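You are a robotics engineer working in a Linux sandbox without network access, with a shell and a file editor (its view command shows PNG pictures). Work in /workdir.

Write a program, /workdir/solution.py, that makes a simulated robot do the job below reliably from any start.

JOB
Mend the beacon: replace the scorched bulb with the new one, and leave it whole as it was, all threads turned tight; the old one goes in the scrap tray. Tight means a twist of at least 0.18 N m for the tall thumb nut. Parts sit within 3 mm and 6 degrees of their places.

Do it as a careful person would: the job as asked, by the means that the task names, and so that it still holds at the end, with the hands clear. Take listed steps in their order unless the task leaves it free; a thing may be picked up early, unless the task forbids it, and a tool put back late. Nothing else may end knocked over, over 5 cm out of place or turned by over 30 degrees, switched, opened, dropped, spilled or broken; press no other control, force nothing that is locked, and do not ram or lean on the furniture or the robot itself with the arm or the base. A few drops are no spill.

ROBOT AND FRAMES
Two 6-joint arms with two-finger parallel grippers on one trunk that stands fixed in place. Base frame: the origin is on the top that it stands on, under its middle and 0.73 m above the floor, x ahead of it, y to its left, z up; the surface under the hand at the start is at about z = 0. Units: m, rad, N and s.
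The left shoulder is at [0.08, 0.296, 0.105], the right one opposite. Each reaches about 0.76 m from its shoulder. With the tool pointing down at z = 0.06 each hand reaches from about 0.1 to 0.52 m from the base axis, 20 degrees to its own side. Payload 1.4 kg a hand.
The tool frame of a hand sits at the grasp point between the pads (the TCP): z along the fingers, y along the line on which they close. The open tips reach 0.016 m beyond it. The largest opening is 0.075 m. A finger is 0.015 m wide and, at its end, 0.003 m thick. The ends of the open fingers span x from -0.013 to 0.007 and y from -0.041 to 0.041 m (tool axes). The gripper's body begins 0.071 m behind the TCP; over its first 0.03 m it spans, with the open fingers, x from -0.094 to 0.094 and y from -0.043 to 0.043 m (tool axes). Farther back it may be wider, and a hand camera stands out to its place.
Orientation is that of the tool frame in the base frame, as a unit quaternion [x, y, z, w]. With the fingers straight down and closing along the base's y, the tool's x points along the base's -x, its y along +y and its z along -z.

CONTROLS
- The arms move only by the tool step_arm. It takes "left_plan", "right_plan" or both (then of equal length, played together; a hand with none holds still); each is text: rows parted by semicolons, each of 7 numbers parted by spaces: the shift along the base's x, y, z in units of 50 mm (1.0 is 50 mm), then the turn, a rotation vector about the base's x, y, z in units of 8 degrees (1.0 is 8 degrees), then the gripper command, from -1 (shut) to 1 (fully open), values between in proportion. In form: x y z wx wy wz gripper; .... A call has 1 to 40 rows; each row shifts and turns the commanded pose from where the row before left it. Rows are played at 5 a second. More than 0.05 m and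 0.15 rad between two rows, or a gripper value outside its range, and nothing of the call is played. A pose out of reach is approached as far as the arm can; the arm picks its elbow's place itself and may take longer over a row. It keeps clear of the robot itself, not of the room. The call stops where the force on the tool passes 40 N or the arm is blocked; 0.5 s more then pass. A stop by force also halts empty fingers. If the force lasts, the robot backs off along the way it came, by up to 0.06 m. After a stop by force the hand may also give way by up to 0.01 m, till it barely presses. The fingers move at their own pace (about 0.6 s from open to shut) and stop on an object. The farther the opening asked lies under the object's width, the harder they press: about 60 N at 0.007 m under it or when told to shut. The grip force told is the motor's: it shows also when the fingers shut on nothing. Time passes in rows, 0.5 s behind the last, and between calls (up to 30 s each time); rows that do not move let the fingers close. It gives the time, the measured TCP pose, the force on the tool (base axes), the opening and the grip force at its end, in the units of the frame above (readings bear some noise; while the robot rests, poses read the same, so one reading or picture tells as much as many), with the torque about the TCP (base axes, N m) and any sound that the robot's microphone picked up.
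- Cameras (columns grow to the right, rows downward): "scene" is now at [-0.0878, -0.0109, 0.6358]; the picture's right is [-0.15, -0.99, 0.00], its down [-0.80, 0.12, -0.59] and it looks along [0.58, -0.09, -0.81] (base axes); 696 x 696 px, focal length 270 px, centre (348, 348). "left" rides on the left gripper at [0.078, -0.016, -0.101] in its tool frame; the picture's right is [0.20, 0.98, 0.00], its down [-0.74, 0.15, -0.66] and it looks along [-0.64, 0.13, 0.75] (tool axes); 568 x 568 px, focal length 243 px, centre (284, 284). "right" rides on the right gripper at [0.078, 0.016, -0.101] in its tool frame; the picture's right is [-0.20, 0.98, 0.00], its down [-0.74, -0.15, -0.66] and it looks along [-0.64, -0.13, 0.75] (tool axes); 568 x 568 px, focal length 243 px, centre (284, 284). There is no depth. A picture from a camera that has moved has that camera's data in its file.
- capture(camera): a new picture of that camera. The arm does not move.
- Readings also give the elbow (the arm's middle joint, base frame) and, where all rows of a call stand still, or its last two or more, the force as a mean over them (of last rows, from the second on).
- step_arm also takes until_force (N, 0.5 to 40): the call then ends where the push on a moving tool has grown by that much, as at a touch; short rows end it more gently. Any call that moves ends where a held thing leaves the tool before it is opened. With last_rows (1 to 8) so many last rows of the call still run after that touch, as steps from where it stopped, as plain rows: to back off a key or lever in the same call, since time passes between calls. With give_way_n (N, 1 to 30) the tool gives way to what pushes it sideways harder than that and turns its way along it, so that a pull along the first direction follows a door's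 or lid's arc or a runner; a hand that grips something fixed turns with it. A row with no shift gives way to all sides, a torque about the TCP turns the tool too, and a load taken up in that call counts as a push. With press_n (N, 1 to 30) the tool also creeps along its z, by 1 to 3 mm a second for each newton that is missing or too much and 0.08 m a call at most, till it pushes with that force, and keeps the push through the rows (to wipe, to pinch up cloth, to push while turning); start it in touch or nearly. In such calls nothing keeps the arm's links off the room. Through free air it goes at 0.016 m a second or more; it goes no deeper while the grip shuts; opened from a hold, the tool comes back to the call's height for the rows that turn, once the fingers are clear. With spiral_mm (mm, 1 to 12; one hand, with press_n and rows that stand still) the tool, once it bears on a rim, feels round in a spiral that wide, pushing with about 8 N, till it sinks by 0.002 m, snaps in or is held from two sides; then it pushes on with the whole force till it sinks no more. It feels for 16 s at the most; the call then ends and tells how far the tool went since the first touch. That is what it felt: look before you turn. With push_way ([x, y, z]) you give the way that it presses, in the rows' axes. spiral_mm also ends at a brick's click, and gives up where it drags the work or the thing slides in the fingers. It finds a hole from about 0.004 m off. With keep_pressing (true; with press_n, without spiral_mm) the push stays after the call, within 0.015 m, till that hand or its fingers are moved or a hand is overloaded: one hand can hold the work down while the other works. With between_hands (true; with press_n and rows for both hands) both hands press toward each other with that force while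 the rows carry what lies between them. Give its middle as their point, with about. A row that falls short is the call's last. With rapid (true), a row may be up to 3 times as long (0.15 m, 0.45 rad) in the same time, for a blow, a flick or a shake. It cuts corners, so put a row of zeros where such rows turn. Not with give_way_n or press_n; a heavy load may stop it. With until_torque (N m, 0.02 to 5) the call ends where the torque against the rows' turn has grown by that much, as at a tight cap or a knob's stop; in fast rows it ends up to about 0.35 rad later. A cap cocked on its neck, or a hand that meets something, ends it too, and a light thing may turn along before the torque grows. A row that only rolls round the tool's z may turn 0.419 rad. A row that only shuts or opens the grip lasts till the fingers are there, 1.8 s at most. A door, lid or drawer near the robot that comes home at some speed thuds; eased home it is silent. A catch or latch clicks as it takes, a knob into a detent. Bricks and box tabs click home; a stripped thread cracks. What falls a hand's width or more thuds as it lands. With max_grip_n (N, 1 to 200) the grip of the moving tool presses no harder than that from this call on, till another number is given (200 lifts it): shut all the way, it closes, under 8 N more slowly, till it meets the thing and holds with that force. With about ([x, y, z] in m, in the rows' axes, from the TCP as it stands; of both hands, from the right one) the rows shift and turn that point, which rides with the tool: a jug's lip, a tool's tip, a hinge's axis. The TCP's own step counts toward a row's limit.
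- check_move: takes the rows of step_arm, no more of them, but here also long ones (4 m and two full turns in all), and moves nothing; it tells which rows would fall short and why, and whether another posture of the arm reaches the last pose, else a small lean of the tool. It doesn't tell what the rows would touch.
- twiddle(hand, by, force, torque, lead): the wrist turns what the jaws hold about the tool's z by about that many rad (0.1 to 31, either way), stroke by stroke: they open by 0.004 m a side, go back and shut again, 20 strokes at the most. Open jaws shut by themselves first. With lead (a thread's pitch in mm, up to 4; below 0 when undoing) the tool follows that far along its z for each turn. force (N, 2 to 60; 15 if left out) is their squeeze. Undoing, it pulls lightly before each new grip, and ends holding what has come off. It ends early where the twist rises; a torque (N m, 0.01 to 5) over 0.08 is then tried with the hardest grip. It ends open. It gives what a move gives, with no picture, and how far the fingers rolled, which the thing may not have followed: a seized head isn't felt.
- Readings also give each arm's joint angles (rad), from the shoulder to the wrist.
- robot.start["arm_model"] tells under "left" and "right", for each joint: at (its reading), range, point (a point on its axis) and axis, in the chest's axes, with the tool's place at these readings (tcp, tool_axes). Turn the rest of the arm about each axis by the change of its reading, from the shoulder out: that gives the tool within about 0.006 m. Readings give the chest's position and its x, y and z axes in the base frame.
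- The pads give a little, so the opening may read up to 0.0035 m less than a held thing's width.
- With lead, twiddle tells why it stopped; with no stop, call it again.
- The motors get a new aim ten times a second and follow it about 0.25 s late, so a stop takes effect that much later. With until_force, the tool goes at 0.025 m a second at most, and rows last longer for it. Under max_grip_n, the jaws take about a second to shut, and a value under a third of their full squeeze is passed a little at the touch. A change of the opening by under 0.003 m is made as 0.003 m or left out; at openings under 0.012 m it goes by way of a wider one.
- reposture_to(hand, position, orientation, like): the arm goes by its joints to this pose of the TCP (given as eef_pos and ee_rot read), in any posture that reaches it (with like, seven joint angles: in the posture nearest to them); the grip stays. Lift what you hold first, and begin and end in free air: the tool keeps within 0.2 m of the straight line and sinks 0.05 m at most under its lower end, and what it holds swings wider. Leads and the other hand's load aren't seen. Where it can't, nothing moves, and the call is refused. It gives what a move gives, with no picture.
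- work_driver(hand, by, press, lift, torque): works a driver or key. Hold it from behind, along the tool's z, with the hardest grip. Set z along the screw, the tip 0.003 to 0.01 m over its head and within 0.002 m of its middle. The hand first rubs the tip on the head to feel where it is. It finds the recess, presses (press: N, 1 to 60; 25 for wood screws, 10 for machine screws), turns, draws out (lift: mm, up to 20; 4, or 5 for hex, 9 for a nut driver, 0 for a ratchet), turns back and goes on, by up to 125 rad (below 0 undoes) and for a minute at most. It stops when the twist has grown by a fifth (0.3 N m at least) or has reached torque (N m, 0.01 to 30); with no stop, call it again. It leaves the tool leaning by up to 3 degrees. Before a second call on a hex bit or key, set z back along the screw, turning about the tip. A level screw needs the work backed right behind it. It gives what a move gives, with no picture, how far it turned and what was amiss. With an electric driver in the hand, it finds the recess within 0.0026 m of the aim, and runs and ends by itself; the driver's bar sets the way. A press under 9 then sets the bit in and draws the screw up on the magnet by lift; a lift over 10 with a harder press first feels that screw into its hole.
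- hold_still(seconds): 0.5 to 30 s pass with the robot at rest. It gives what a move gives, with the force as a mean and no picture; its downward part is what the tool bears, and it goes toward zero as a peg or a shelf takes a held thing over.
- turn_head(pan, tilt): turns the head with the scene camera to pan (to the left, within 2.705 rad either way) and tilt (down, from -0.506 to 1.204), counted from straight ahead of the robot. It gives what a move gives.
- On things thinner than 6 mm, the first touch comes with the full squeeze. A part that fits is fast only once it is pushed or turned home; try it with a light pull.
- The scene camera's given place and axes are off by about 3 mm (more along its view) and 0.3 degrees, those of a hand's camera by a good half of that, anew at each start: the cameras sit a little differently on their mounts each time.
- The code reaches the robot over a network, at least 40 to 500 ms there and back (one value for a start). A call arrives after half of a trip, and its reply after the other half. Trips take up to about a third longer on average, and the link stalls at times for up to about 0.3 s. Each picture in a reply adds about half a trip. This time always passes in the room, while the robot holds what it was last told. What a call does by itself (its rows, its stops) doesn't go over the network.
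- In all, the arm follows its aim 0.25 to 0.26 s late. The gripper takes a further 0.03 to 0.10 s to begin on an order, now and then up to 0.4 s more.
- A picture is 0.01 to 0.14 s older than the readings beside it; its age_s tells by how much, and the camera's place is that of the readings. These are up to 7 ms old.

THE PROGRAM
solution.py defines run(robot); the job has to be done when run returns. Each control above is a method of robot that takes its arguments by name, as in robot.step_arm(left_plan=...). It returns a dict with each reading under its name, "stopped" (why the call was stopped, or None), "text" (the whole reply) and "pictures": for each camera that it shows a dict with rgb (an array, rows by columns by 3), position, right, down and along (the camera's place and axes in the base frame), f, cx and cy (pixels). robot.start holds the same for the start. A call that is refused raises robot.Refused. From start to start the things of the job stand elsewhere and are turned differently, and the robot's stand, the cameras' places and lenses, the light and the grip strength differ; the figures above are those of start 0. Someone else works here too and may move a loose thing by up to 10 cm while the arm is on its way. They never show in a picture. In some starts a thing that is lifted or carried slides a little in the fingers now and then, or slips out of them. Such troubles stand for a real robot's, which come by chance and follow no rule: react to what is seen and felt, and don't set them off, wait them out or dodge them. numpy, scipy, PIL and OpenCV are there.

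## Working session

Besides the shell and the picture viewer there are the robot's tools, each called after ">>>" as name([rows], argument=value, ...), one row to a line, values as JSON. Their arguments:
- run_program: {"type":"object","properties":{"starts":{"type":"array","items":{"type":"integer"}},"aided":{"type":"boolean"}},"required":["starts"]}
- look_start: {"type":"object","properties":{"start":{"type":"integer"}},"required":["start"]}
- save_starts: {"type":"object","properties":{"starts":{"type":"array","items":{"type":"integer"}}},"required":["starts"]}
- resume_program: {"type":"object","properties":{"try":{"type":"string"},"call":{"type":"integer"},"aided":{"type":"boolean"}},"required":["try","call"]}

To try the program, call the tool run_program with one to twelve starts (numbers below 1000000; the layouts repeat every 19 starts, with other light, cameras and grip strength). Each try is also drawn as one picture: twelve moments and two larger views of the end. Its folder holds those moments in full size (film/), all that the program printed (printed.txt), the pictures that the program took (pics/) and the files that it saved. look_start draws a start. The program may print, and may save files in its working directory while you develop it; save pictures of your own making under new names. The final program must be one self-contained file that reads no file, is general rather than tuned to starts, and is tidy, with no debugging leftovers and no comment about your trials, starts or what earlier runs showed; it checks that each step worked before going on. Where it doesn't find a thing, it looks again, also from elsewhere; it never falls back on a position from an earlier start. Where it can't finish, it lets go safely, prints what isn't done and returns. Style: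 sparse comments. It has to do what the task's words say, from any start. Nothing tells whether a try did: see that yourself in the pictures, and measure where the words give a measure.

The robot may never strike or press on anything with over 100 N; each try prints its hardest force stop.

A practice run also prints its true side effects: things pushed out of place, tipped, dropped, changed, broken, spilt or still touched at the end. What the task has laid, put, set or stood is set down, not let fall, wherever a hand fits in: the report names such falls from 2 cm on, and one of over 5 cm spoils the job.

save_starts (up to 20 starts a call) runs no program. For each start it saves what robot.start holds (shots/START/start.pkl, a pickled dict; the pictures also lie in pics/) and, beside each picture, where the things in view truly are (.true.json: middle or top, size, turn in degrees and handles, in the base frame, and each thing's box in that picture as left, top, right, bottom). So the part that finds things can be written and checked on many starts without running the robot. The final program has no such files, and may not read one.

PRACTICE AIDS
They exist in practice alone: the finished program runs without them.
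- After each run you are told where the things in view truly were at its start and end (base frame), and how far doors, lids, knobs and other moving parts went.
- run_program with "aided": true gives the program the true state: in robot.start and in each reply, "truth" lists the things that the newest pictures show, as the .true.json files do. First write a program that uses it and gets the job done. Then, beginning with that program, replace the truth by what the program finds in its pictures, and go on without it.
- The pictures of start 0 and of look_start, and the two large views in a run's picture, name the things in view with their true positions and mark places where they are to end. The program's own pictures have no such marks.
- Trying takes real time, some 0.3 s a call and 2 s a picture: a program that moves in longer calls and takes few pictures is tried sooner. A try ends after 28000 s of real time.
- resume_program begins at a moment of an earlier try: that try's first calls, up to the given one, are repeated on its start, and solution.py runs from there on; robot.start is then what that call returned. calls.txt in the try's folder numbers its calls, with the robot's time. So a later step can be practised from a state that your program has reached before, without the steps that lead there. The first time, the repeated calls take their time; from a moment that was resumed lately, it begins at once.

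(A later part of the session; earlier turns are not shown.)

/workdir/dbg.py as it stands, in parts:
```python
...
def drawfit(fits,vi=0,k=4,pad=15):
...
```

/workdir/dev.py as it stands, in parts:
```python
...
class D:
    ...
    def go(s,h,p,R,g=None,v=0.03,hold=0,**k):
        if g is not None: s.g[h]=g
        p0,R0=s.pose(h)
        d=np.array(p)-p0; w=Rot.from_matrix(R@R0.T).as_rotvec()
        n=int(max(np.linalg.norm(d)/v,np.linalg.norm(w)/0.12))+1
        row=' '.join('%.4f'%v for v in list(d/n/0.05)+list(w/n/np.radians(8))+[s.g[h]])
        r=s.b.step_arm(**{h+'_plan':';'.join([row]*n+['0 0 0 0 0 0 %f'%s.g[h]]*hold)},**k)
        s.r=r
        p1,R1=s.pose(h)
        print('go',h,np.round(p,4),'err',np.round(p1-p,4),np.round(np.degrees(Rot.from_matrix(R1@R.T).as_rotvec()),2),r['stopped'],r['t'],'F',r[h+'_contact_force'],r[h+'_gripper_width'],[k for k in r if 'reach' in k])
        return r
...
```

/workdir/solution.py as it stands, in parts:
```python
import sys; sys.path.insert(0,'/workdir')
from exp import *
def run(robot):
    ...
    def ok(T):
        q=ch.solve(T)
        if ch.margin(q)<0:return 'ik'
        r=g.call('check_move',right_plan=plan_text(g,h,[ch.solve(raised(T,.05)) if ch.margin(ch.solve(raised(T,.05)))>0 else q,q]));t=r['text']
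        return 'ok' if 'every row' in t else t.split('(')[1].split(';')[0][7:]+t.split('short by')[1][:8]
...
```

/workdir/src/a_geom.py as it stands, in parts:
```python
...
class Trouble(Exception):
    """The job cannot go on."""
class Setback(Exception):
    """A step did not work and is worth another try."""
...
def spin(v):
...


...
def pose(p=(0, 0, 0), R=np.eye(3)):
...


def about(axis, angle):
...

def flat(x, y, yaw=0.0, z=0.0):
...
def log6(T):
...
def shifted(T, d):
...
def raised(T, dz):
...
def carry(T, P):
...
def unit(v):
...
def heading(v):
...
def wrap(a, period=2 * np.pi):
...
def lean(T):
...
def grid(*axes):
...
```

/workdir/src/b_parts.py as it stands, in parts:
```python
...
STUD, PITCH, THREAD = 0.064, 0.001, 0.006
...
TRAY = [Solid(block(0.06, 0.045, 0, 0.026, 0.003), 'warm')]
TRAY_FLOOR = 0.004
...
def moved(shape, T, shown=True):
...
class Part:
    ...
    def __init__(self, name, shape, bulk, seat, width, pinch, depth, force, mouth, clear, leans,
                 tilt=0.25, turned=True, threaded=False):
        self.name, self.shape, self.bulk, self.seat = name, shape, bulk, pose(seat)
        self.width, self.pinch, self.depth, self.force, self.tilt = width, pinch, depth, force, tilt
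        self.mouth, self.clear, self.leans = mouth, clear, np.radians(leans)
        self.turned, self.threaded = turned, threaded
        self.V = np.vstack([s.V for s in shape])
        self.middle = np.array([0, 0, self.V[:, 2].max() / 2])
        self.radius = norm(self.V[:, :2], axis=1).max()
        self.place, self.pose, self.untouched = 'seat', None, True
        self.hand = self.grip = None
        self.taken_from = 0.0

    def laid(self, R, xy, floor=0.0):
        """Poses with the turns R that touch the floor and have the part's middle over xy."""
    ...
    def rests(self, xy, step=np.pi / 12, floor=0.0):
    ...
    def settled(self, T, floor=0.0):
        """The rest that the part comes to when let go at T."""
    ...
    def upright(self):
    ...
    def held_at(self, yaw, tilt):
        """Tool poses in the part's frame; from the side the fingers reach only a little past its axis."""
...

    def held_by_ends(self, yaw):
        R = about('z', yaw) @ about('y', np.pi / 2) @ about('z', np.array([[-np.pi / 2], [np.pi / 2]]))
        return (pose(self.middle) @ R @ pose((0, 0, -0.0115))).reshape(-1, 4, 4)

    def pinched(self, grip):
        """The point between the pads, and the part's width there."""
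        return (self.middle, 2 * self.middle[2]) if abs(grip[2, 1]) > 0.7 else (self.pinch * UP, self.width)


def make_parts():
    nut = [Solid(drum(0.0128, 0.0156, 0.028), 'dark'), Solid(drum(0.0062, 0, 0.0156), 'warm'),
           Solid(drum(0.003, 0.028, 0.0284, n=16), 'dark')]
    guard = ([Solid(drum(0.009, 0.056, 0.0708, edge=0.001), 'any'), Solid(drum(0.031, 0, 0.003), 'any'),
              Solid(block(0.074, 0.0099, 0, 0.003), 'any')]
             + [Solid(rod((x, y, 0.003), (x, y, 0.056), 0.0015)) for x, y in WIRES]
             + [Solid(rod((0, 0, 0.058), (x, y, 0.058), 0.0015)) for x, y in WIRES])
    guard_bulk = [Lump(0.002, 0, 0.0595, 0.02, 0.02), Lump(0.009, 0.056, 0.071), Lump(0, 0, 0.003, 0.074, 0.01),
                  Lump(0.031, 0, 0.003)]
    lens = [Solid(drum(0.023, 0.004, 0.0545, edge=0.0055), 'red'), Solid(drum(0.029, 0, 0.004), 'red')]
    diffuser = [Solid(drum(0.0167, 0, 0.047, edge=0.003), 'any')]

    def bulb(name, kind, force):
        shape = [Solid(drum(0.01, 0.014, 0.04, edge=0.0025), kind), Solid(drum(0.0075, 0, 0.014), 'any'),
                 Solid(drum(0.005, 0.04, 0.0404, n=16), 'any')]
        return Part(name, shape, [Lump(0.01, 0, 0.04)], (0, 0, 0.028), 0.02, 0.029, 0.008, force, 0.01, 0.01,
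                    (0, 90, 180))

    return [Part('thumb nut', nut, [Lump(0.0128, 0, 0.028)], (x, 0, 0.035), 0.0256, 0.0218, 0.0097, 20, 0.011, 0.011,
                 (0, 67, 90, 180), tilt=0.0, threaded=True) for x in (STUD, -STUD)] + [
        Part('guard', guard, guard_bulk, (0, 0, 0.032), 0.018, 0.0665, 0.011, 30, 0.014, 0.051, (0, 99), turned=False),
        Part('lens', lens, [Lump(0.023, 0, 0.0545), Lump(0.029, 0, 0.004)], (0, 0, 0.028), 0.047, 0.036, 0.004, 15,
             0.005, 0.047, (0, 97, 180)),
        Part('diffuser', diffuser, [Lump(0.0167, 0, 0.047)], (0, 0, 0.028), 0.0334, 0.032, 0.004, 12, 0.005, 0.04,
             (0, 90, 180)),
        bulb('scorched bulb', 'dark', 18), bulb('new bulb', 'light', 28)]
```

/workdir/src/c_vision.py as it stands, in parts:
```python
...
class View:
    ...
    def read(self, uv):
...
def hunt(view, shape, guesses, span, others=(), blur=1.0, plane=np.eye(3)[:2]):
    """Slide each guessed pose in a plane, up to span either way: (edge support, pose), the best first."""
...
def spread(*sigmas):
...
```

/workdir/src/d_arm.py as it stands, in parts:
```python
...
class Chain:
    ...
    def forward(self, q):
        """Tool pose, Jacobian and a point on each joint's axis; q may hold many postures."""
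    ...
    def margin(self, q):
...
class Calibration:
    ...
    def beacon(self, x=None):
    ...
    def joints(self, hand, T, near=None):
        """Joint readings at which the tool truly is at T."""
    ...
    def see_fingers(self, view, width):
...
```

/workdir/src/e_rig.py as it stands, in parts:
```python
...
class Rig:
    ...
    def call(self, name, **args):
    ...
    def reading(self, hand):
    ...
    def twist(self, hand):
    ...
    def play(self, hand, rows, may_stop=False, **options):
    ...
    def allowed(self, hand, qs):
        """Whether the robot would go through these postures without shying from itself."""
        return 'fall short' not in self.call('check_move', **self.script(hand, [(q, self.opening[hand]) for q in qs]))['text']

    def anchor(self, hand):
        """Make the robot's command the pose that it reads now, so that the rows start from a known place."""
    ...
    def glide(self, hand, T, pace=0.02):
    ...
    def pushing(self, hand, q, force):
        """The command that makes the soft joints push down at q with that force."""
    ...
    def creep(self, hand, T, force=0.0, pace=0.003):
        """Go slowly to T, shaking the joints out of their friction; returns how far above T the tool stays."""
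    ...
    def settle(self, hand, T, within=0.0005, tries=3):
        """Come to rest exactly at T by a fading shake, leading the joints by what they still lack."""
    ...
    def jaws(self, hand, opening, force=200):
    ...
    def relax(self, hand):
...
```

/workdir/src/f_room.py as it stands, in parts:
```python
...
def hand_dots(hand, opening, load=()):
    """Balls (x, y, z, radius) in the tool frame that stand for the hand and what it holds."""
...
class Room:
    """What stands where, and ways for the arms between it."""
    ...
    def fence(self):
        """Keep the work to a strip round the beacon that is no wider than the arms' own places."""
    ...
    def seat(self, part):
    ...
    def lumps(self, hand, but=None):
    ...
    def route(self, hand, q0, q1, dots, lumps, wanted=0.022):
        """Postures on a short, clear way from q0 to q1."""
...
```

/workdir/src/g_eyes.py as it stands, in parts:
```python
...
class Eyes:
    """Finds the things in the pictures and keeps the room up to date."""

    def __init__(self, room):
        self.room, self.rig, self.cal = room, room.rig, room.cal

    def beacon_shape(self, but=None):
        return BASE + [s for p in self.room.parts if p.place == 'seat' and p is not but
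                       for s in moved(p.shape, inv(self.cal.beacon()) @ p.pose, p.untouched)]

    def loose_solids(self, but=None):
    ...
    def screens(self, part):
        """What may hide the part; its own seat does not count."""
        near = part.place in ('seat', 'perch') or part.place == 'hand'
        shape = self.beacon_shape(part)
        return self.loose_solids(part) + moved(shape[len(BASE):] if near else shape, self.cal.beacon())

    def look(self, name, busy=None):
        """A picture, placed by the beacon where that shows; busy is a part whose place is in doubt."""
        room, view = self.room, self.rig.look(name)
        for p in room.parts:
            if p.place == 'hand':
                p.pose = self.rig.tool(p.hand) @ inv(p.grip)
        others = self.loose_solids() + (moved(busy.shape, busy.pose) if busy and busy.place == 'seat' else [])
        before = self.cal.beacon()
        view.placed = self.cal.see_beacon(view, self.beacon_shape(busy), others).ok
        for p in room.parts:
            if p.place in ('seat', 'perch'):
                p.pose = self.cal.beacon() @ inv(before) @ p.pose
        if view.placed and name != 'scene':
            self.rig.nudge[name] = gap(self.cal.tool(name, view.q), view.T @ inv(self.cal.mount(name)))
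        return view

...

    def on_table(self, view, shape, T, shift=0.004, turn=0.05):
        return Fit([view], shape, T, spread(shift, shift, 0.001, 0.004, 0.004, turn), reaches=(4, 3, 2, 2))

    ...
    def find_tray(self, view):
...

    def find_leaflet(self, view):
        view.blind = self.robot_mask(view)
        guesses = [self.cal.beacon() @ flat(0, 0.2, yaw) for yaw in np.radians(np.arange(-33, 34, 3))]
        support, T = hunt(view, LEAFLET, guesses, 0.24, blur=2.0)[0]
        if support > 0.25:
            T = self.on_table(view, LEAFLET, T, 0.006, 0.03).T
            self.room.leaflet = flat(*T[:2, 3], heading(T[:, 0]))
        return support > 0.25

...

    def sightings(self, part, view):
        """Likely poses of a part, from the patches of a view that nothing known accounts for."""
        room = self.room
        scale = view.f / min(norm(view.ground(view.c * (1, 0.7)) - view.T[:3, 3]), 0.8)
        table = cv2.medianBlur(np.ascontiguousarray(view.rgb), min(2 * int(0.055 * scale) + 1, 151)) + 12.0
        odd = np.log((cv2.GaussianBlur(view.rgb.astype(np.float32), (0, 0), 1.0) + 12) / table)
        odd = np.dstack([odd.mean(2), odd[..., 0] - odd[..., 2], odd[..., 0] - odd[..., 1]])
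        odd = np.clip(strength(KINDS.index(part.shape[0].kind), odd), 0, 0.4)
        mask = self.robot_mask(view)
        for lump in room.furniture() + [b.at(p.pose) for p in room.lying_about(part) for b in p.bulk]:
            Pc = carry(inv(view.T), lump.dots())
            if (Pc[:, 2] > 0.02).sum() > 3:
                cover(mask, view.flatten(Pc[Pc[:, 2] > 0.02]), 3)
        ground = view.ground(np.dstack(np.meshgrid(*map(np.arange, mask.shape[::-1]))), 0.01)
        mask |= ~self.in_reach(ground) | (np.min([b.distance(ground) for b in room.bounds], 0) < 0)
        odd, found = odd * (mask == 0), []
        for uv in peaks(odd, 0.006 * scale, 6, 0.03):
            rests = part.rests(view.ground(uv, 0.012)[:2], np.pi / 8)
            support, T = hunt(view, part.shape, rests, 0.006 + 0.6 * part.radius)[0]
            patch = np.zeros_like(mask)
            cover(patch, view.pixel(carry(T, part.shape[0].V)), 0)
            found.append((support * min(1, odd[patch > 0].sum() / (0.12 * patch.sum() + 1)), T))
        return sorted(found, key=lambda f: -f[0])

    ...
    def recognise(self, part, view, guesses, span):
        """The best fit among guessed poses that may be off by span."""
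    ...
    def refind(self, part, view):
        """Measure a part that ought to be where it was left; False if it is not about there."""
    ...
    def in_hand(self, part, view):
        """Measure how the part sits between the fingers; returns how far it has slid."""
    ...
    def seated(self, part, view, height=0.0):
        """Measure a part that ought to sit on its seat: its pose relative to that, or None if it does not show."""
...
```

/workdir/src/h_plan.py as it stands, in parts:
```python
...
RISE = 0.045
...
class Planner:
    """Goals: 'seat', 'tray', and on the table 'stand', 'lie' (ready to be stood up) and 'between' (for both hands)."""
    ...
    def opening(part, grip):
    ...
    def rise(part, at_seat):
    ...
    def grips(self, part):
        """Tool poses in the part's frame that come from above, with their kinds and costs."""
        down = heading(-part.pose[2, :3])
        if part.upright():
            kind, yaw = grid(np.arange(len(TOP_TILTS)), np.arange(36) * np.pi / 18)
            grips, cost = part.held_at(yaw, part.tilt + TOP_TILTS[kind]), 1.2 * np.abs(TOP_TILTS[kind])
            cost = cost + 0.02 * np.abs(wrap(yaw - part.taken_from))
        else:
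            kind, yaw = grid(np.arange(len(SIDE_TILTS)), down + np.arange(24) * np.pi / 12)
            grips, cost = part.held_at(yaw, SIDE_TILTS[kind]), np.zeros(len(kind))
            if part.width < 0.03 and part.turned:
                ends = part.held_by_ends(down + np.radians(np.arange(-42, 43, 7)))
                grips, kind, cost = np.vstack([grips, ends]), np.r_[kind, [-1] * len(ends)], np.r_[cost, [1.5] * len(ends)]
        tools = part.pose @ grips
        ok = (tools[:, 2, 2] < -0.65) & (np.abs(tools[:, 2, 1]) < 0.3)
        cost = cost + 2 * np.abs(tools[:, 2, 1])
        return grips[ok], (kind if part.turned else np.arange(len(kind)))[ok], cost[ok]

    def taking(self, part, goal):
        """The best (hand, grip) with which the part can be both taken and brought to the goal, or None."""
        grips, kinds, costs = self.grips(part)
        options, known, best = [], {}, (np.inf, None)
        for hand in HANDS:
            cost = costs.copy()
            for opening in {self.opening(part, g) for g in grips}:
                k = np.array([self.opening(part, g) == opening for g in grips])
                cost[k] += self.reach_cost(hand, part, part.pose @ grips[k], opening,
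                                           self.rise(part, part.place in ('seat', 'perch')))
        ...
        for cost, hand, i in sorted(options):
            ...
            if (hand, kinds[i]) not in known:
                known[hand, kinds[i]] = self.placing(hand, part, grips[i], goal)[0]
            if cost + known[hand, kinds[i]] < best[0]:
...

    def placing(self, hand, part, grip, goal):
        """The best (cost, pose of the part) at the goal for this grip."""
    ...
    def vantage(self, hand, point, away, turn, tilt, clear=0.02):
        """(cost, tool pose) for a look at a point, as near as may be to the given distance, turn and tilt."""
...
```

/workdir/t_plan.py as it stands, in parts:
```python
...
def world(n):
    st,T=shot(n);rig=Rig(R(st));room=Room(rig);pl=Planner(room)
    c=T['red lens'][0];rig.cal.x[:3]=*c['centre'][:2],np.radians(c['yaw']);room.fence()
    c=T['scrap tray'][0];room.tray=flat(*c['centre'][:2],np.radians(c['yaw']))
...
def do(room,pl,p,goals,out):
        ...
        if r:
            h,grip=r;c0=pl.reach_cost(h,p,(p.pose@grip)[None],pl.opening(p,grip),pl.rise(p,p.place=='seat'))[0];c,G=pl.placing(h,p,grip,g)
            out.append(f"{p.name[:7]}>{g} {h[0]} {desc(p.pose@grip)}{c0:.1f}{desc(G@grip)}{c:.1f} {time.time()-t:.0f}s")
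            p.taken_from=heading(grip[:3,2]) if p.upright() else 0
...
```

```bash
cd /workdir && python - <<'E'
s=open('src/b_parts.py').read()
a=s.index("    def held_by_ends");b=s.index("    def pinched")
s=s[:a]+'''    def held_by_ends(self, yaw, side, skew, aside):
        R = about('z', yaw) @ about('y', np.pi / 2) @ about('z', side * np.pi / 2)
        return pose(self.middle) @ about('z', yaw[len(yaw) // 2]) @ about('x', skew) @ about('z', -yaw[len(yaw) // 2]) @ R @ pose(np.c_[aside, 0 * aside, 0 * aside - 0.0115])

'''+s[b:]
s=s[:a]+'''    def held_by_ends(self, down, tilt, side, skew, aside):
        R = about('z', down) @ about('x', skew) @ about('z', tilt) @ about('y', np.pi / 2) @ about('z', side * np.pi / 2)
        return pose(self.middle) @ R @ pose(np.outer(aside, (1, 0, 0)) - 0.0115 * UP)

'''+s[s.index("    def pinched"):]
s=s.replace('''

def make_parts():''','''
    def squeezed(self, grip):
        """The grip after the pads have centred the part and turned it flat against them."""
        point, T = self.pinched(grip)[0], inv(grip)
        axis = T[:3, 2]
        flush = unit(axis * ((0, 1, 0) if abs(axis[1]) > 0.7 else (1, 0, 1)))
        R = spin(np.cross(axis, flush)) @ T[:3, :3]
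        return inv(pose(carry(T, point) * (1, 0, 1) - R @ point, R))


def make_parts():''')
open('src/b_parts.py','w').write(s)
s=open('src/h_plan.py').read()
s=s.replace('''                ends = part.held_by_ends(down + np.radians(np.arange(-42, 43, 7)))
                grips, kind, cost = np.vstack([grips, ends]), np.r_[kind, [-1] * len(ends)], np.r_[cost, [1.5] * len(ends)]
''','''                tilt, side, skew, aside = grid(np.arange(-0.7, 0.71, 0.14), (-1, 1), (0, -0.17, 0.17), (0.002, 0.006))
                grips = np.vstack([grips, part.held_by_ends(down, tilt, side, skew, aside)])
                kind, cost = np.r_[kind, -np.ones(len(tilt), int)], np.r_[cost, 1.5 + 2 * np.abs(skew) + 80 * aside]
''')
s=s.replace("self.placing(hand, part, grips[i], goal)[0]","self.placing(hand, part, part.squeezed(grips[i]), goal)[0]")
open('src/h_plan.py','w').write(s)
s=open('t_plan.py').read()
s=s.replace("c,G=pl.placing(h,p,grip,g)","T0=p.pose@grip;grip=p.squeezed(grip);c,G=pl.placing(h,p,grip,g)").replace("{desc(p.pose@grip)}","{desc(T0)}")
open('t_plan.py','w').write(s)
E
python t_plan.py 6 | head -5
cat > src/i_job.py <<'E'
# ---------------------------------------------------------------- the job

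PECKS = [(0, 0), (0, 0)] + [(r * np.cos(a), r * np.sin(a)) for r, start in ((0.0012, 0), (0.0022, 0.6))
                            for a in start + np.arange(5) * 0.8 * np.pi]
TURN = 2 * np.pi
TIGHT = 0.38


class Job:
    def __init__(self, robot):
        self.rig = Rig(robot)
        self.room = Room(self.rig)
        self.eyes, self.plan, self.cal = Eyes(self.room), Planner(self.room), self.rig.cal
        *self.nuts, self.guard, self.lens, self.diffuser, self.old, self.new = self.room.parts
        self.new.place = 'lost'
        self.active, self.calibrated, self.views = None, set(), []

    # ---- moving about

    def held(self):
        return next((p for p in self.room.parts if p.place == 'hand'), None)

    def travel(self, hand, T=None, clear=0.022):
        """Go to a tool pose, or home, while the other arm waits at home."""
        rig, part = self.rig, self.held()
        if self.active not in (None, hand):
            self.travel(self.active)
        self.active, rig.lead[hand] = hand, np.zeros(6)
        if T is None or norm(gap(rig.tool(hand), T) * (1, 1, 1, 0.1, 0.1, 0.1)) > 0.06:
            rig.nudge[hand] = np.zeros(6)
        goal = self.room.home[hand] if T is None else self.cal.joints(hand, shifted(T, -rig.nudge[hand]))
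        if rig.chain[hand].margin(goal) < 0:
            raise Setback('the %s hand cannot reach that far' % hand)
        dots = hand_dots(hand, rig.width(hand), [b.at(inv(part.grip)) for b in part.bulk] if part else ())
        for _ in range(2):
            way = self.room.route(hand, rig.q(hand), goal, dots, self.room.lumps(hand), clear)
            rows = rig.rows(hand, way)
            rig.play(hand, rows + rows[-1:])
            miss = gap(rig.reading(hand), rig.chain[hand].forward(goal)[0])
            if norm(miss[:3]) < 0.009 and norm(miss[3:]) < 0.04:
                break
            rig.anchor(hand)
        else:
            if norm(miss[:3]) > 0.02 or norm(miss[3:]) > 0.09:
                self.room.shunned += [(hand, T)] if T is not None else []
                raise Setback('the %s hand fell short' % hand)
        if T is None:
            self.active = None

    def stow(self):
        if self.active:
            self.travel(self.active)

    def permit(self, hand, *poses):
        """Make sure that the robot will go to these tool poses."""
        if not self.rig.allowed(hand, [self.rig.joints(hand, T) for T in poses]):
            self.room.shunned += [(hand, T) for T in poses]
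            raise Setback('the %s arm would come too near the robot' % hand)

    def back_off(self):
        """After a setback: keep hold of what is still held, else open, and rise."""
        rig, hand, part = self.rig, self.active, self.held()
        if hand is None:
            return
        if part and abs(rig.width(hand) + 0.001 - part.pinched(part.grip)[1]) > 0.008:
            part.place = 'lost'
        if not self.held():
            rig.relax(hand)
            rig.jaws(hand, min(FULL, max(rig.opening[hand], rig.width(hand) + 0.01)))
        T = rig.tool(hand)
        high = [dz for dz in (0.065, 0.05, 0.035, 0.02, 0.01) if T[2, 3] + dz < 0.15
                and rig.chain[hand].margin(self.cal.joints(hand, raised(T, dz))) > 0.02]
        if high:
            rig.glide(hand, raised(T, high[0]), 0.008)
        rig.anchor(hand)

    def persist(self, step, what, tries=10):
        """Repeat a step until it says that it is done."""
        for _ in range(tries):
            try:
                if step():
                    return
            except (Setback, self.rig.robot.Refused) as setback:
                print('%s: %s' % (what, setback))
                try:
                    self.back_off()
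                except (Setback, self.rig.robot.Refused):
                    self.rig.anchor(self.active)
        raise Trouble('could not ' + what)

    # ---- looking

    def survey(self):
        rig, eyes, room = self.rig, self.eyes, self.room
        for hand in HANDS:
            rig.anchor(hand)
            rig.play(hand, rig.rows(hand, [room.home[hand]]))
        wanted = [eyes.find_beacon, eyes.find_tray, eyes.find_leaflet]
        for pan, tilt in [(None, None), (0, 1.0), (0.5, 1.0), (-0.5, 1.0), (0, 0.7)]:
            if pan is not None:
                rig.call('turn_head', pan=pan, tilt=tilt)
            view = rig.look('scene')
            while wanted and wanted[0](view):
                wanted.pop(0)
            if not wanted:
                room.fence()
                self.views = [view]
                return
        raise Trouble('could not find the beacon, the tray and the leaflet')

    def calibrate(self, hand):
        """Learn an arm's errors from some looks at the beacon."""
        rig, good = self.rig, 0
        centre = carry(self.cal.beacon(), 0.04 * UP)
        if hand in self.calibrated:
            return
        rig.jaws(hand, FULL)
        for away, turn, tilt in [(0.17, 0, 0.5), (0.13, -0.9, 0.15), (0.12, 0.9, 0.15), (0.11, 0, 0.7),
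                                 (0.14, 0.5, 0.3), (0.14, -0.5, 0.3), (0.2, 0, 0.7)]:
            clear = 0.02 if good > 1 else 0.032
            cost, T = self.plan.vantage(hand, centre, away, turn, tilt, clear)
            if np.isinf(cost):
                continue
            self.travel(hand, T, clear + 0.005)
            view = self.eyes.look(hand, learn_mount=good < 2)
            good += view.placed
            self.views.append(view)
            if good > 3:
                self.calibrated.add(hand)
                return
        raise Setback('the %s camera does not make out the beacon' % hand)

    def peer(self, point, turn=0.0, away=0.085):
        """A close picture of a point, from the hand that is best placed."""
        options = {h: self.plan.vantage(h, point, away, turn, 0.15) for h in HANDS}
        hand = min(HANDS, key=lambda h: options[h][0] - 0.5 * (h == self.active) - 0.3 * (h in self.calibrated))
        if np.isinf(options[hand][0]):
            return None
        self.calibrate(hand)
        self.travel(hand, options[hand][1])
        return self.eyes.look(hand)

    def confirm(self, part, T):
        """Look closely at where a lost part seems to be, from two sides."""
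        eyes, p = self.eyes, part.centre(T)
        for turn in (0.5, -0.6):
            view = self.peer(p, turn)
            if view is None:
                return False
            guesses = list(part.rests(p[:2], floor=eyes.floor(p)))
            fit = eyes.recognise(part, view, guesses + ([] if turn > 0 else [T]), 0.022 if turn > 0 else 0.008)
            if fit.share < SEEN or fit.merit < 8:
                return False
            T, p = fit.T, part.centre(fit.T)
        part.pose = T
        self.eyes.classify(part)
        return True

    def search(self, part):
        """Find a part anywhere within reach: from the head first, then with the hands."""
        B, tried = self.cal.beacon(), []
        sweeps = [carry(B, (x, y, 0)) for x, y in ((0, -0.08), (0.16, 0), (-0.16, 0), (0, 0.1), (0.1, -0.16), (-0.1, -0.16))]
        for point in [None] * 2 + sweeps:
            if point is not None:
                self.views = [v for v in [self.peer(point, away=0.17)] if v]
            elif not self.views:
                self.stow()
                self.views = [self.eyes.look('scene')]
            found = sorted((f for v in self.views for f in self.eyes.sightings(part, v)), key=lambda f: -f[0])
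            self.views = []
            for support, T in found[:3]:
                if support > 0.25 and all(norm(part.centre(T) - p) > 0.02 for p in tried):
                    if self.confirm(part, T):
                        return
                    tried.append(part.centre(T))
        raise Setback('the %s is not to be seen' % part.name)

    # ---- taking and putting down

    def approach(self, hand, part, grip, opening, rise):
        """Bring the open fingers round a part."""
        rig = self.rig
        self.calibrate(hand)
        self.travel(hand, raised(part.pose @ grip, rise))
        rig.jaws(hand, opening)
        view, before = self.eyes.look(hand, part), part.pose
        if part.place != 'seat':
            if not self.eyes.refind(part, view):
                part.place, self.views = 'lost', [view]
                raise Setback('the %s is no longer there' % part.name)
            self.eyes.classify(part)
            change = inv(before) @ part.pose
            if norm(part.centre() - part.centre(before)) > 0.006 or lean(change) > 0.2:
                raise Setback('the %s has moved' % part.name)
            if part.turned:
                part.pose = part.pose @ about('z', -heading(change[:, 0]))
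        T = part.pose @ grip
        self.permit(hand, T)
        rig.creep(hand, raised(T, rise))
        rig.creep(hand, T, pace=0.005)
        if rig.tool(hand)[2, 3] > T[2, 3] + 0.005:
            raise Setback('the fingers met something at the %s' % part.name)

    def grasp(self, hand, part, grip):
        rig = self.rig
        width = rig.jaws(hand, 0.0, part.force)
        if not -0.005 < width - part.pinched(grip)[1] < 0.003:
            part.place = 'seat' if part.place == 'seat' else 'lost'
            raise Setback('the grip on the %s reads %.4f m' % (part.name, width))
        part.grip, part.hand = part.squeezed(inv(part.pose) @ rig.tool(hand)), hand
        part.taken_from = heading(grip[:3, 2] - grip[:3, 0])

    def lift(self, hand, part):
        rig, T = self.rig, self.rig.tool(hand)
        was, part.place, part.untouched = part.place, 'hand', False
        top = raised(T, self.plan.rise(part, was in ('seat', 'perch')))
        if was not in ('seat', 'perch'):
            return rig.glide(hand, top, 0.01)
        rig.creep(hand, top, pace=0.004)
        for pull in (8, 16):
            if rig.tool(hand)[2, 3] < top[2, 3] - 0.008:
                rig.creep(hand, top, -pull)
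        if rig.tool(hand)[2, 3] < top[2, 3] - 0.008:
            part.place = 'seat'
            raise Setback('the %s does not come off' % part.name)

    def take(self, part, goals):
        """Pick a part up for the first of the goals that can be reached; returns that goal."""
        for goal in goals:
            choice = self.plan.taking(part, goal)
            if choice:
                hand, grip = choice
                self.approach(hand, part, grip, self.plan.opening(part, grip),
                              self.plan.rise(part, part.place in ('seat', 'perch')))
                self.grasp(hand, part, grip)
                self.lift(hand, part)
                return goal
        part.place = part.place if part.place == 'seat' else 'lost'
        raise Setback('no hand can take the %s' % part.name)

    def feel(self, part):
        """Check by width and by sight how a part sits in the hand; returns how far it has slid."""
        if abs(self.rig.width(part.hand) + 0.001 - part.pinched(part.grip)[1]) > 0.008:
            raise Setback('the %s has slipped out' % part.name)
        return self.eyes.in_hand(part, self.eyes.look(part.hand))

    def bear(self, part, goal):
        """Carry a part to above its goal, minding that it may slide; returns the goal pose."""
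        for _ in range(3):
            cost, G = self.plan.placing(part.hand, part, part.grip, goal)
            if np.isinf(cost):
                break
            self.travel(part.hand, raised(G @ part.grip, self.plan.rise(part, goal == 'seat')))
            if self.feel(part) < 0.003:
                self.permit(part.hand, G @ part.grip)
                return G
        raise Setback('no good way to put down the %s' % part.name)

    def release(self, part, place, T, rise):
        rig, hand = self.rig, part.hand
        rig.relax(hand)
        part.place, part.pose = place, T
        rig.jaws(hand, self.plan.opening(part, part.grip))
        rig.glide(hand, raised(rig.tool(hand), rise), 0.01)
        return self.eyes.look(hand, part)

    def set_down(self, part, goal):
        rig, hand = self.rig, part.hand
        G = self.bear(part, goal)
        floor = TRAY_FLOOR if goal == 'tray' else 0.0
        if goal == 'tray':
            before = self.room.tray
            if not self.eyes.refind_tray(self.eyes.latest) or norm(gap(before, self.room.tray)[:3]) > 0.012:
                self.eyes.find_tray(self.eyes.look('scene'))
                raise Setback('the tray has moved')
        G = part.laid(pose(R=G[:3, :3]), part.centre(G)[:2], floor)
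        rig.glide(hand, raised(G @ part.grip, 0.012), 0.012)
        if rig.creep(hand, G @ part.grip, 2.5) > 0.008:
            raise Setback('something is under the %s' % part.name)
        view = self.release(part, 'table', part.settled(rig.tool(hand) @ inv(part.grip), floor), RISE)
        if not self.eyes.refind(part, view):
            part.place, self.views = 'lost', [view]
            raise Setback('the %s did not stay where it was put' % part.name)
        self.eyes.classify(part)

    def fit_on(self, part):
        """Lower a part onto its seat, trying round about while it meets the rim."""
        rig, hand = self.rig, part.hand
        G = inv(self.cal.beacon()) @ self.bear(part, 'seat')
        stop = THREAD if part.threaded else 0.0

        def tool(height, aside=(0, 0)):
            return shifted(self.cal.beacon() @ G, (*aside, height)) @ part.grip

        if part.clear > part.mouth + 0.005:
            rig.settle(hand, tool(part.clear + 0.005), 0.0008, 2)
            rig.creep(hand, tool(part.mouth + 0.004), pace=0.005)
        for aside in PECKS:
            for _ in range(3):
                rig.settle(hand, tool(part.mouth + 0.004, aside))
                self.feel(part)
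                if norm(gap(rig.tool(hand), tool(part.mouth + 0.004, aside))[:2]) < 0.0006:
                    break
            rig.creep(hand, tool(max(stop, part.mouth - 0.006), aside), 2, 0.002)
            if rig.tool(hand)[2, 3] < tool(part.mouth - 0.003)[2, 3]:
                rig.creep(hand, tool(stop, aside), 4, 0.002)
                self.feel(part)
                if rig.tool(hand)[2, 3] < tool(stop + 0.0027)[2, 3]:
                    break
            rig.creep(hand, tool(part.mouth + 0.004, aside))
        else:
            rig.creep(hand, tool(part.clear + 0.012), pace=0.005)
            raise Setback('the %s does not go onto its seat' % part.name)
        if part is self.new:
            self.push_home(part)
        if part.threaded:
            self.start_thread(part)
        view = self.release(part, 'seat', raised(self.cal.beacon() @ G, stop), min(RISE, self.plan.rise(part, True)))
        off = self.eyes.seated(part, view, stop)
        if off is not None and (off[2, 3] > 0.0035 or lean(off) > 0.12):
            part.place, part.pose = 'perch', part.pose @ off
            raise Setback('the %s sits too high' % part.name)

    def push_home(self, bulb):
        rig, hand = self.rig, bulb.hand
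        q, rig.heard = rig.q(hand), ''
        for force in (10, 14, 17, 20, 23, 26, 29, 32):
            rows = rig.rows(hand, [rig.pushing(hand, q, force)], 0.004)
            if rig.play(hand, rows + rows[-1:], may_stop=True) or 'snap' in rig.heard:
                break
        rig.play(hand, rig.rows(hand, [q], 0.005))
        if 'snap' not in rig.heard:
            raise Setback('the bulb did not snap in')

    def bring(self, part, goal):
        """Get a part to stand on the 'table', or into the 'tray', or onto its 'seat'."""
        def step():
            if part.place == 'lost':
                self.search(part)
            if part.place == goal and (goal != 'table' or part.upright() or part is not self.new):
                return True
            if part.place == 'hand':
                can_stand = np.isfinite(self.plan.placing(part.hand, part, part.grip, 'stand')[0])
                return self.set_down(part, 'stand' if can_stand else 'rest')
            if part.threaded and part.place == 'seat':
                self.unscrew(part)
                return self.set_down(part, 'stand')
            if goal == 'tray':
                goals = ['tray', 'between', 'lie']
            elif part.upright():
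                goals = ['seat', 'between'] if goal == 'seat' else ['stand']
            else:
                goals = ['stand', 'lie']
            reached = self.take(part, goals)
            return self.fit_on(part) if reached == 'seat' else self.set_down(part, reached)

        self.persist(step, 'bring the %s to the %s' % (part.name, goal), 14)

    # ---- the nuts

    def round_nut(self, nut, tilt, yaws, height):
        return raised(pose(self.room.seat(nut)[:3, 3]) @ nut.held_at(yaws, tilt), height)

    def height(self, nut):
        return nut.pose[2, 3] - nut.seat[2, 3]

    def wind(self, nut, angle):
        nut.pose = raised(self.room.seat(nut), np.clip(self.height(nut) + angle / TURN * PITCH, 0, THREAD))
        nut.untouched = False

    def reach_nut(self, nut, undo):
        choice = self.plan.sweep(nut)
        if not choice:
            raise Setback('no hand has room to turn the nut')
        hand, tilt, low, high = choice
        start, end = (low, high) if undo else (high, low)
        self.approach(hand, nut, inv(nut.pose) @ self.round_nut(nut, tilt, start, self.height(nut)), nut.width + 0.012, 0.03)
        self.permit(hand, *self.round_nut(nut, tilt, np.linspace(start, end, 6), self.height(nut)))
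        return hand, tilt, start, end

    def arc(self, hand, nut, tilt, a, b, opening, start=None, swing=0.28):
        yaws = np.linspace(a, b, 2 + int(abs(b - a) / swing / 0.95))[1:]
        qs = self.rig.joints(hand, self.round_nut(nut, tilt, yaws, self.height(nut)))
        rows = self.rig.rows(hand, qs, swing=swing, start=start, opening=opening)
        return rows + rows[-1:]

    def strokes(self, nut, sweep, angle, bite):
        """Turn a nut by about that angle in whole strokes; begins open at the sweep's start, ends shut at its end."""
        rig, (hand, tilt, start, end) = self.rig, sweep
        wide, shut, rows = nut.width + 0.012, nut.width - bite, [(rig.aim[hand], nut.width + 0.012)]
        for k in range(max(1, int(round(angle / abs(end - start))))):
            if k:
                rows += [(rows[-1][0], wide)] + self.arc(hand, nut, tilt, end, start, wide, rows[-1][0])
            self.wind(nut, end - start)
            rows += [(rows[-1][0], shut)] + self.arc(hand, nut, tilt, start, end, shut, rows[-1][0])
        rig.play(hand, rows[1:], rapid=True, max_grip_n=200)
        if abs(rig.width(hand) - nut.width) > 0.004:
            raise Setback('the fingers missed the nut')

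    def return_stroke(self, nut, sweep):
        rig, (hand, tilt, start, end) = self.rig, sweep
        wide = nut.width + 0.012
        rig.play(hand, [(rig.aim[hand], wide)] + self.arc(hand, nut, tilt, end, start, wide), rapid=True)

    def unscrew(self, nut):
        """Undo a nut until a light pull brings it off; ends with it in the hand."""
        rig, sweep = self.rig, self.reach_nut(nut, True)
        hand = sweep[0]
        for angle in [(THREAD - self.height(nut)) / PITCH * TURN + 1.5] + [2.5] * 12:
            self.strokes(nut, sweep, angle, 0.005)
            aim, T = rig.aim[hand], rig.tool(hand)
            rig.glide(hand, raised(T, 0.01), 0.004)
            if rig.tool(hand)[2, 3] > T[2, 3] + 0.004:
                nut.pose = raised(self.room.seat(nut), THREAD)
                nut.grip, nut.hand, nut.place = nut.squeezed(inv(nut.pose) @ T), hand, 'hand'
                rig.jaws(hand, 0.0, nut.force)
                return rig.glide(hand, raised(T, 0.026), 0.008)
            rig.play(hand, [(aim, rig.opening[hand])] * 2)
            self.return_stroke(nut, sweep)
        raise Setback('the nut does not come off')

    def start_thread(self, nut):
        rig, hand = self.rig, nut.hand
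        axis = pose(self.room.seat(nut)[:3, 3])
        qs = rig.joints(hand, axis @ about('z', np.linspace(0, -0.8, 8)[1:]) @ inv(axis) @ rig.tool(hand))
        rig.play(hand, rig.rows(hand, [rig.pushing(hand, q, 2) for q in qs]))

    def tighten(self, nut):
        """Run a nut down with a light grip, then turn it firmly until the twist is there."""
        rig, sweep = self.rig, self.reach_nut(nut, False)
        hand, tilt, start, end = sweep
        free = self.height(nut) / PITCH * TURN - 2 * (start - end)
        if free > 0:
            self.strokes(nut, sweep, free, 0.003)
            self.return_stroke(nut, sweep)
        for _ in range(int(4 * TURN / (start - end))):
            rig.jaws(hand, nut.width - 0.007)
            yaw = start
            while yaw > end + 0.05 and abs(rig.twist(hand)) < TIGHT:
                to = end if abs(rig.twist(hand)) < 0.17 and yaw == start else max(end, yaw - 0.12)
                if rig.play(hand, self.arc(hand, nut, tilt, yaw, to, rig.opening[hand], swing=0.13), True,
                            **({'until_torque': 0.2} if yaw - to > 0.13 else {})):
                    to = min(start - 0.01, start + wrap(heading(np.cross(rig.tool(hand)[:3, 1], UP)) - start))
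                self.wind(nut, to - yaw)
                yaw = to
            nut.twist = abs(rig.twist(hand))
            rig.relax(hand)
            if nut.twist >= TIGHT:
                break
            self.return_stroke(nut, (hand, tilt, start, yaw))
        rig.jaws(hand, nut.width + 0.012)
        rig.glide(hand, raised(rig.tool(hand), 0.03), 0.01)
        off = self.eyes.seated(nut, self.eyes.look(hand, nut))
        return nut.twist >= TIGHT and (off is None or off[2, 3] < 0.003)

    def fasten(self, nut):
        def step():
            self.bring(nut, 'seat')
            if self.tighten(nut):
                nut.pose = self.room.seat(nut)
                return True
            print('the nut is not down tight; taking it off to start again')
            self.bring(nut, 'table')

        self.persist(step, 'tighten the nut', 4)

    # ---- the whole

    def steps(self):
        covers = [self.guard, self.lens, self.diffuser]
        yield 'find the things', self.survey
        yield 'stand the new bulb up', lambda: self.bring(self.new, 'table')
        for part in self.nuts + covers:
            yield 'take off the ' + part.name, lambda part=part: self.bring(part, 'table')
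        yield 'put the scorched bulb in the tray', lambda: self.bring(self.old, 'tray')
        for part in [self.new] + covers[::-1]:
            yield 'fit the ' + part.name, lambda part=part: self.bring(part, 'seat')
        for nut in self.nuts[::-1]:
            yield 'fit and tighten a thumb nut', lambda nut=nut: self.fasten(nut)
        yield 'withdraw the hands', lambda: self.persist(lambda: not self.stow(), 'withdraw the hands', 3)

    def give_up(self):
        def step():
            if self.held():
                self.set_down(self.held(), 'rest')
            self.stow()
            return True

        try:
            self.persist(step, 'let go', 3)
        except Trouble as trouble:
            print(trouble)


E
cat > src/z_run.py <<'E'
def run(robot):
    job = Job(robot)
    steps = list(job.steps())
    for i, (name, step) in enumerate(steps):
        try:
            step()
        except (Trouble, Setback, robot.Refused) as trouble:
            job.give_up()
            print('Stopped: %s. Not done: %s.' % (trouble, ', '.join(name for name, _ in steps[i:])))
            return
    print('The beacon is mended.')
E
python - <<'E'
s=open('/workdir/src/g_eyes.py').read()
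s=s.replace('''    def look(self, name, busy=None):''','''    def look(self, name, busy=None, learn_mount=False):''')
s=s.replace('''        room, view = self.room, self.rig.look(name)
''','''        room, view = self.room, self.rig.look(name)
        self.latest = view
        if learn_mount:
            self.cal.see_fingers(view, self.rig.width(name))
''')
s=s.replace('''    def find_leaflet(self, view):''','''    def refind_tray(self, view):
        others = self.loose_solids() + moved(self.beacon_shape(), self.cal.beacon())
        turned = self.room.tray @ about('z', np.linspace(-0.2, 0.2, 7))
        fit = self.on_table(view, TRAY, hunt(view, TRAY, turned, 0.02, others, 1.5)[0][1], others=others)
        if fit.share > 0.6:
            self.room.tray = flat(*fit.T[:2, 3], heading(fit.T[:, 0]))
        return fit.share > 0.6

    def find_leaflet(self, view):''')
s=s.replace('''shift=0.004, turn=0.05):
        return Fit([view], shape, T, spread(shift, shift, 0.001, 0.004, 0.004, turn), reaches=(4, 3, 2, 2))''','''shift=0.004, turn=0.05, others=()):
        return Fit([view], shape, T, spread(shift, shift, 0.001, 0.004, 0.004, turn), others)''')
s=s.replace('''    def sightings(self, part, view):''','''    def classify(self, part):
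        """Name the place of a part from its pose."""
        off = inv(self.room.seat(part)) @ part.pose
        if norm(off[:2, 3]) < 0.012 and off[2, 3] > -0.008 and lean(off) < 0.6:
            part.place = 'perch'
        else:
            part.place = 'tray' if self.floor(part.centre()) == TRAY_FLOOR else 'table'

    def sightings(self, part, view):''')
s=s.replace("near = part.place in ('seat', 'perch') or part.place == 'hand'","near = part.place in ('seat', 'perch', 'hand')")
open('/workdir/src/g_eyes.py','w').write(s)
s=open('/workdir/src/b_parts.py').read()
s=s.replace("self.taken_from = 0.0\n","self.taken_from = self.twist = 0.0\n")
open('/workdir/src/b_parts.py','w').write(s)
E
cat > hook.py <<'E'


# ======== development hook
import pickle, sys, os, time, traceback
sys.path.insert(0, '/workdir')
from dbg import drawfit, tile
np.set_printoptions(precision=1, suppress=True, linewidth=190)
U = np.array([1e3, 1e3, 1e3, 57.3, 57.3, 57.3])
class Counting:
    def __init__(s, robot, n=0): s.r, s.n, s.start, s.Refused, s.t = robot, n, robot.start, robot.Refused, 0
    def __getattr__(s, k):
        def f(**a):
            s.n += 1
            r = getattr(s.r, k)(**a); s.t = r.get('t', s.t)
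            for l in r['text'].split('\n'):
                if l.startswith(('heard', 'stopped')) or (k == 'check_move' and 'fall short' in l): log('   !', l[:260])
            return r
        return f
G_ = {}
def log(*a):
    r = G_['robot']; line = '[%d %.0f] ' % (r.n, r.t) + ' '.join(str(x) for x in a)
    open('trace.txt', 'a').write(line + '\n')
_print = print
def print(*a): log('PRINT', *a); _print('[%d]' % G_['robot'].n, *a)
def tr(part):
    job = G_['job']; name = {'thumb nut': 'tall thumb nut', 'guard': 'wire guard', 'lens': 'red lens', 'diffuser': 'clear diffuser'}.get(part.name, part.name)
    c = [t for t in job.rig.now.get('truth') or [] if t['name'] == name]
    if not c or part.pose is None: return ''
    t = min(c, key=lambda t: norm(t['centre'] - part.centre()))
    return 'err %s tilt %.0f/%s' % ((part.centre() - t['centre']) * 1e3, np.degrees(lean(part.pose)), t['tilt'])
def fs(f): return '(%d %.2f %.0f)' % (f.count, f.share, f.merit)
def snap(tag, fits):
    n = G_['robot'].n; os.makedirs('fits', exist_ok=True)
    try: cv2.imwrite('fits/%04d_%s.jpg' % (n, tag.replace(' ', '')), np.ascontiguousarray(drawfit(fits, k=4, pad=25)[..., ::-1]))
    except Exception as e: log('snap failed', e)
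def wrapm(cls, name, after=None, before=None):
    old = getattr(cls, name)
    def new(self, *a, **k):
        if before: before(self, *a, **k)
        r = old(self, *a, **k)
        if after: after(self, r, *a, **k)
        return r
    setattr(cls, name, new)
def desc(T): return "(%.3f,%.3f,%.3f h%.0f t%.0f)" % (*T[:3, 3], np.degrees(heading(np.cross(T[:3, 1], UP))), np.degrees(np.arcsin(-T[2, 0])))
def eyed(tag):
    def f(e, r, part, view, *a, **k):
        near, wide, fit = e.last
        log('  ', tag, part.name, fs(near), fs(wide), 'WIDE' if fit is not near else '', 'off', fit.off * U, (log6(r) * U if isinstance(r, np.ndarray) else round(float(r), 4) if r is not None else r), tr(part)); snap(tag + '_' + part.name, fit)
    return f
for n_ in ('refind', 'in_hand', 'seated'): wrapm(Eyes, n_, eyed(n_))
wrapm(Eyes, 'sightings', lambda e, r, p, v: log('   sightings', v.name, [(round(s, 2), np.round(p.centre(T), 3).tolist()) for s, T in r[:3]]))
def seen(c, f, v, *a, **k):
    log('   beacon', v.name, f.ok, fs(f), f.off * U)
    if not f.ok and f.count > 20: snap('beacon', f)
wrapm(Calibration, 'see_beacon', seen)
wrapm(Job, 'confirm', lambda j, r, p, T: log('confirm', p.name, r, p.place, tr(p)))
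wrapm(Job, 'travel', before=lambda j, h, T=None, *a: log('travel', h, desc(T) if T is not None else 'home'))
wrapm(Rig, 'creep', lambda g, r, h, T, *a, **k: log('   creep', a, gap(T, g.tool(h)) * U, g.now[h + '_contact_force']))
wrapm(Rig, 'settle', lambda g, r, h, T, *a, **k: log('   settle', gap(T, g.tool(h)) * U))
wrapm(Rig, 'jaws', lambda g, r, h, *a: log('   jaws', np.round(a, 4).tolist(), r, g.now[h + '_gripper_force']))
wrapm(Rig, 'anchor', before=lambda g, h: log('   anchor', h, gap(g.chain[h].forward(g.aim[h])[0], g.reading(h)) * U))
wrapm(Job, 'strokes', lambda j, r, n, s, a, b: log('strokes', s[0], np.degrees(s[2:]), round(a, 1), 'twist', j.rig.twist(s[0]), 'w', j.rig.width(s[0]), j.rig.now[s[0] + '_gripper_force']))
wrapm(Rig, 'relax', before=lambda g, h: log('   relax twist', g.twist(h)))
def save(job, i):
    rig = job.rig; keep = rig.robot, rig.now, job.views, job.eyes.__dict__.copy()
    rig.robot, rig.now, job.views = None, {k: v for k, v in rig.now.items() if k != 'pictures'}, []
    job.eyes.last = job.eyes.latest = None
    class P(pickle.Pickler):
        def reducer_override(s, o):
            if isinstance(o, type) and globals().get(o.__name__) is o: return getattr, (NS, o.__name__)
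            return NotImplemented
        def persistent_id(s, o): return 'ns' if o is NS else None
    with open('state_%d.pkl' % keep[0].n, 'wb') as f: P(f).dump((job, i))
    rig.robot, rig.now, job.views = keep[:3]
class NS_:
    def __getattr__(s, k): return globals()[k]
NS = NS_()
def load(path):
    class Un(pickle.Unpickler):
        def persistent_load(s, k): return NS
    return Un(open(path, 'rb')).load()
def run(robot):
    G_['robot'] = rb = Counting(robot)
    if RESUME:
        job, first = load('/workdir/runs/%s/state_%d.pkl' % RESUME); job.rig.robot = rb; rb.n = RESUME[1]
        fresh = make_parts()
        for p, f in zip(job.room.parts, fresh):
            for k, v in f.__dict__.items():
                if k not in ('place', 'pose', 'untouched', 'hand', 'grip', 'taken_from', 'twist') or k not in p.__dict__: setattr(p, k, v)
    else: job, first = Job(rb), 0
    G_['job'] = job
    if 'setup' in globals(): setup(job)
    steps = list(job.steps())
    for i, (name, step) in list(enumerate(steps))[first:LAST]:
        if i: save(job, i)
        _print('[%d %.0f] == %d %s' % (rb.n, rb.t, i, name)); log('==', i, name)
        try: step()
        except (Trouble, Setback, robot.Refused) as trouble:
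            print('Stopped:', trouble); job.give_up(); return
        except Exception:
            _print(traceback.format_exc()); return
    if LAST: save(job, LAST)
    _print('[%d %.0f] done' % (rb.n, rb.t))
E
cat > build.py <<'E'
import glob,sys
s=''.join(open(f).read() for f in sorted(glob.glob('/workdir/src/[a-z]_*.py')))
if len(sys.argv)>1:
    o=dict(a.split('=') for a in sys.argv[2:])
    s+=open('/workdir/hook.py').read()+'\nRESUME=%r\nLAST=%r\n'%((o['try'],int(o['call'])) if 'try' in o else None,int(o['last']) if 'last' in o else None)
    if 'extra' in o: s+=open(o['extra']).read()
open('/workdir/solution.py','w').write(s);compile(s,'solution.py','exec')
E
python build.py dev last=3 && python -m pyflakes solution.py 2>/dev/null | head
```

```text
6
   new bul>lie l (0.23,0.06 h-179 t-32)2.2(0.18,-0.04 h-71 t-0)2.8 2s
   new bul>stand l (0.17,-0.04 h-161 t-28)1.8(0.18,0.01 h-68 t52)1.3 1s
   sweep ('right', 0, array([-73.,  25.]))
   thumb n>stand r (0.29,-0.05 h-60 t-0)0.0(0.18,-0.08 h87 t-0)0.3 1s
```

>>> run_program(starts=[2], aided=true)

```text
start 2: the program ran to its end; ended at 261 s after 92 calls; force stops 0; side effects: none; picture: runs/019_start2/film.png
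truly, at the start (base frame, m): red lens middle [0.24, 0.01, 0.055], turned -90.0 degrees; wire guard middle [0.24, 0.01, 0.067], turned -90.0 degrees; new bulb middle [0.161, -0.125, 0.01], turned -11.0 degrees; tall thumb nut middle [0.24, 0.074, 0.049], turned -90.0 degrees; tall thumb nut middle [0.24, -0.054, 0.049], turned -90.0 degrees; scrap tray inside top [0.35, -0.19, 0.004], turned -90.0 degrees; standby battery middle [0.34, 0.405, 0.029], turned -90.0 degrees; scrap tray middle [0.35, -0.19, 0.013], turned -90.0 degrees; standby battery middle [0.34, 0.465, 0.029], turned -90.0 degrees; red clamp bar middle [0.225, 0.425, 0.005], turned -90.0 degrees; clear fuse cover middle [0.135, 0.43, 0.015], turned -90.0 degrees; leaflet middle [0.516, -0.007, 0.133], turned -89.0 degrees; brass thumb nut middle [0.135, 0.53, 0.009], turned 90.0 degrees; brass thumb nut middle [0.135, 0.59, 0.009], turned 90.0 degrees; leaflet middle [0.529, 0.7, 0.133], turned -90.0 degrees
truly, at the end (base frame, m): red lens middle [0.24, 0.01, 0.055], turned -90.0 degrees; wire guard middle [0.24, 0.01, 0.067], turned -90.0 degrees; new bulb middle [0.121, 0.016, 0.02], turned -95.0 degrees; tall thumb nut middle [0.24, 0.074, 0.049], turned -90.0 degrees; tall thumb nut middle [0.32, 0.161, 0.014], turned -54.0 degrees; scrap tray inside top [0.35, -0.19, 0.004], turned -90.0 degrees; standby battery middle [0.34, 0.405, 0.029], turned -90.0 degrees; leaflet middle [0.516, -0.007, 0.133], turned -89.0 degrees; red clamp bar middle [0.225, 0.425, 0.005], turned -90.0 degrees; scrap tray middle [0.35, -0.19, 0.013], turned -90.0 degrees; standby battery middle [0.34, 0.465, 0.029], turned -90.0 degrees; clear fuse cover middle [0.135, 0.43, 0.015], turned -90.0 degrees;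 brass thumb nut middle [0.135, 0.53, 0.009], turned 90.0 degrees
[0 0] == 0 find the things
[5 7] == 1 stand the new bulb up
[29] bring the new bulb to the table: the right hand was stopped: stopped in row 17 (right hand): the arm was blocked (upper arm on something outside); the commanded pose is now the measured one
[40] bring the new bulb to the table: the new bulb did not stay where it was put
[64 147] == 2 take off the thumb nut
[92 261] done
```

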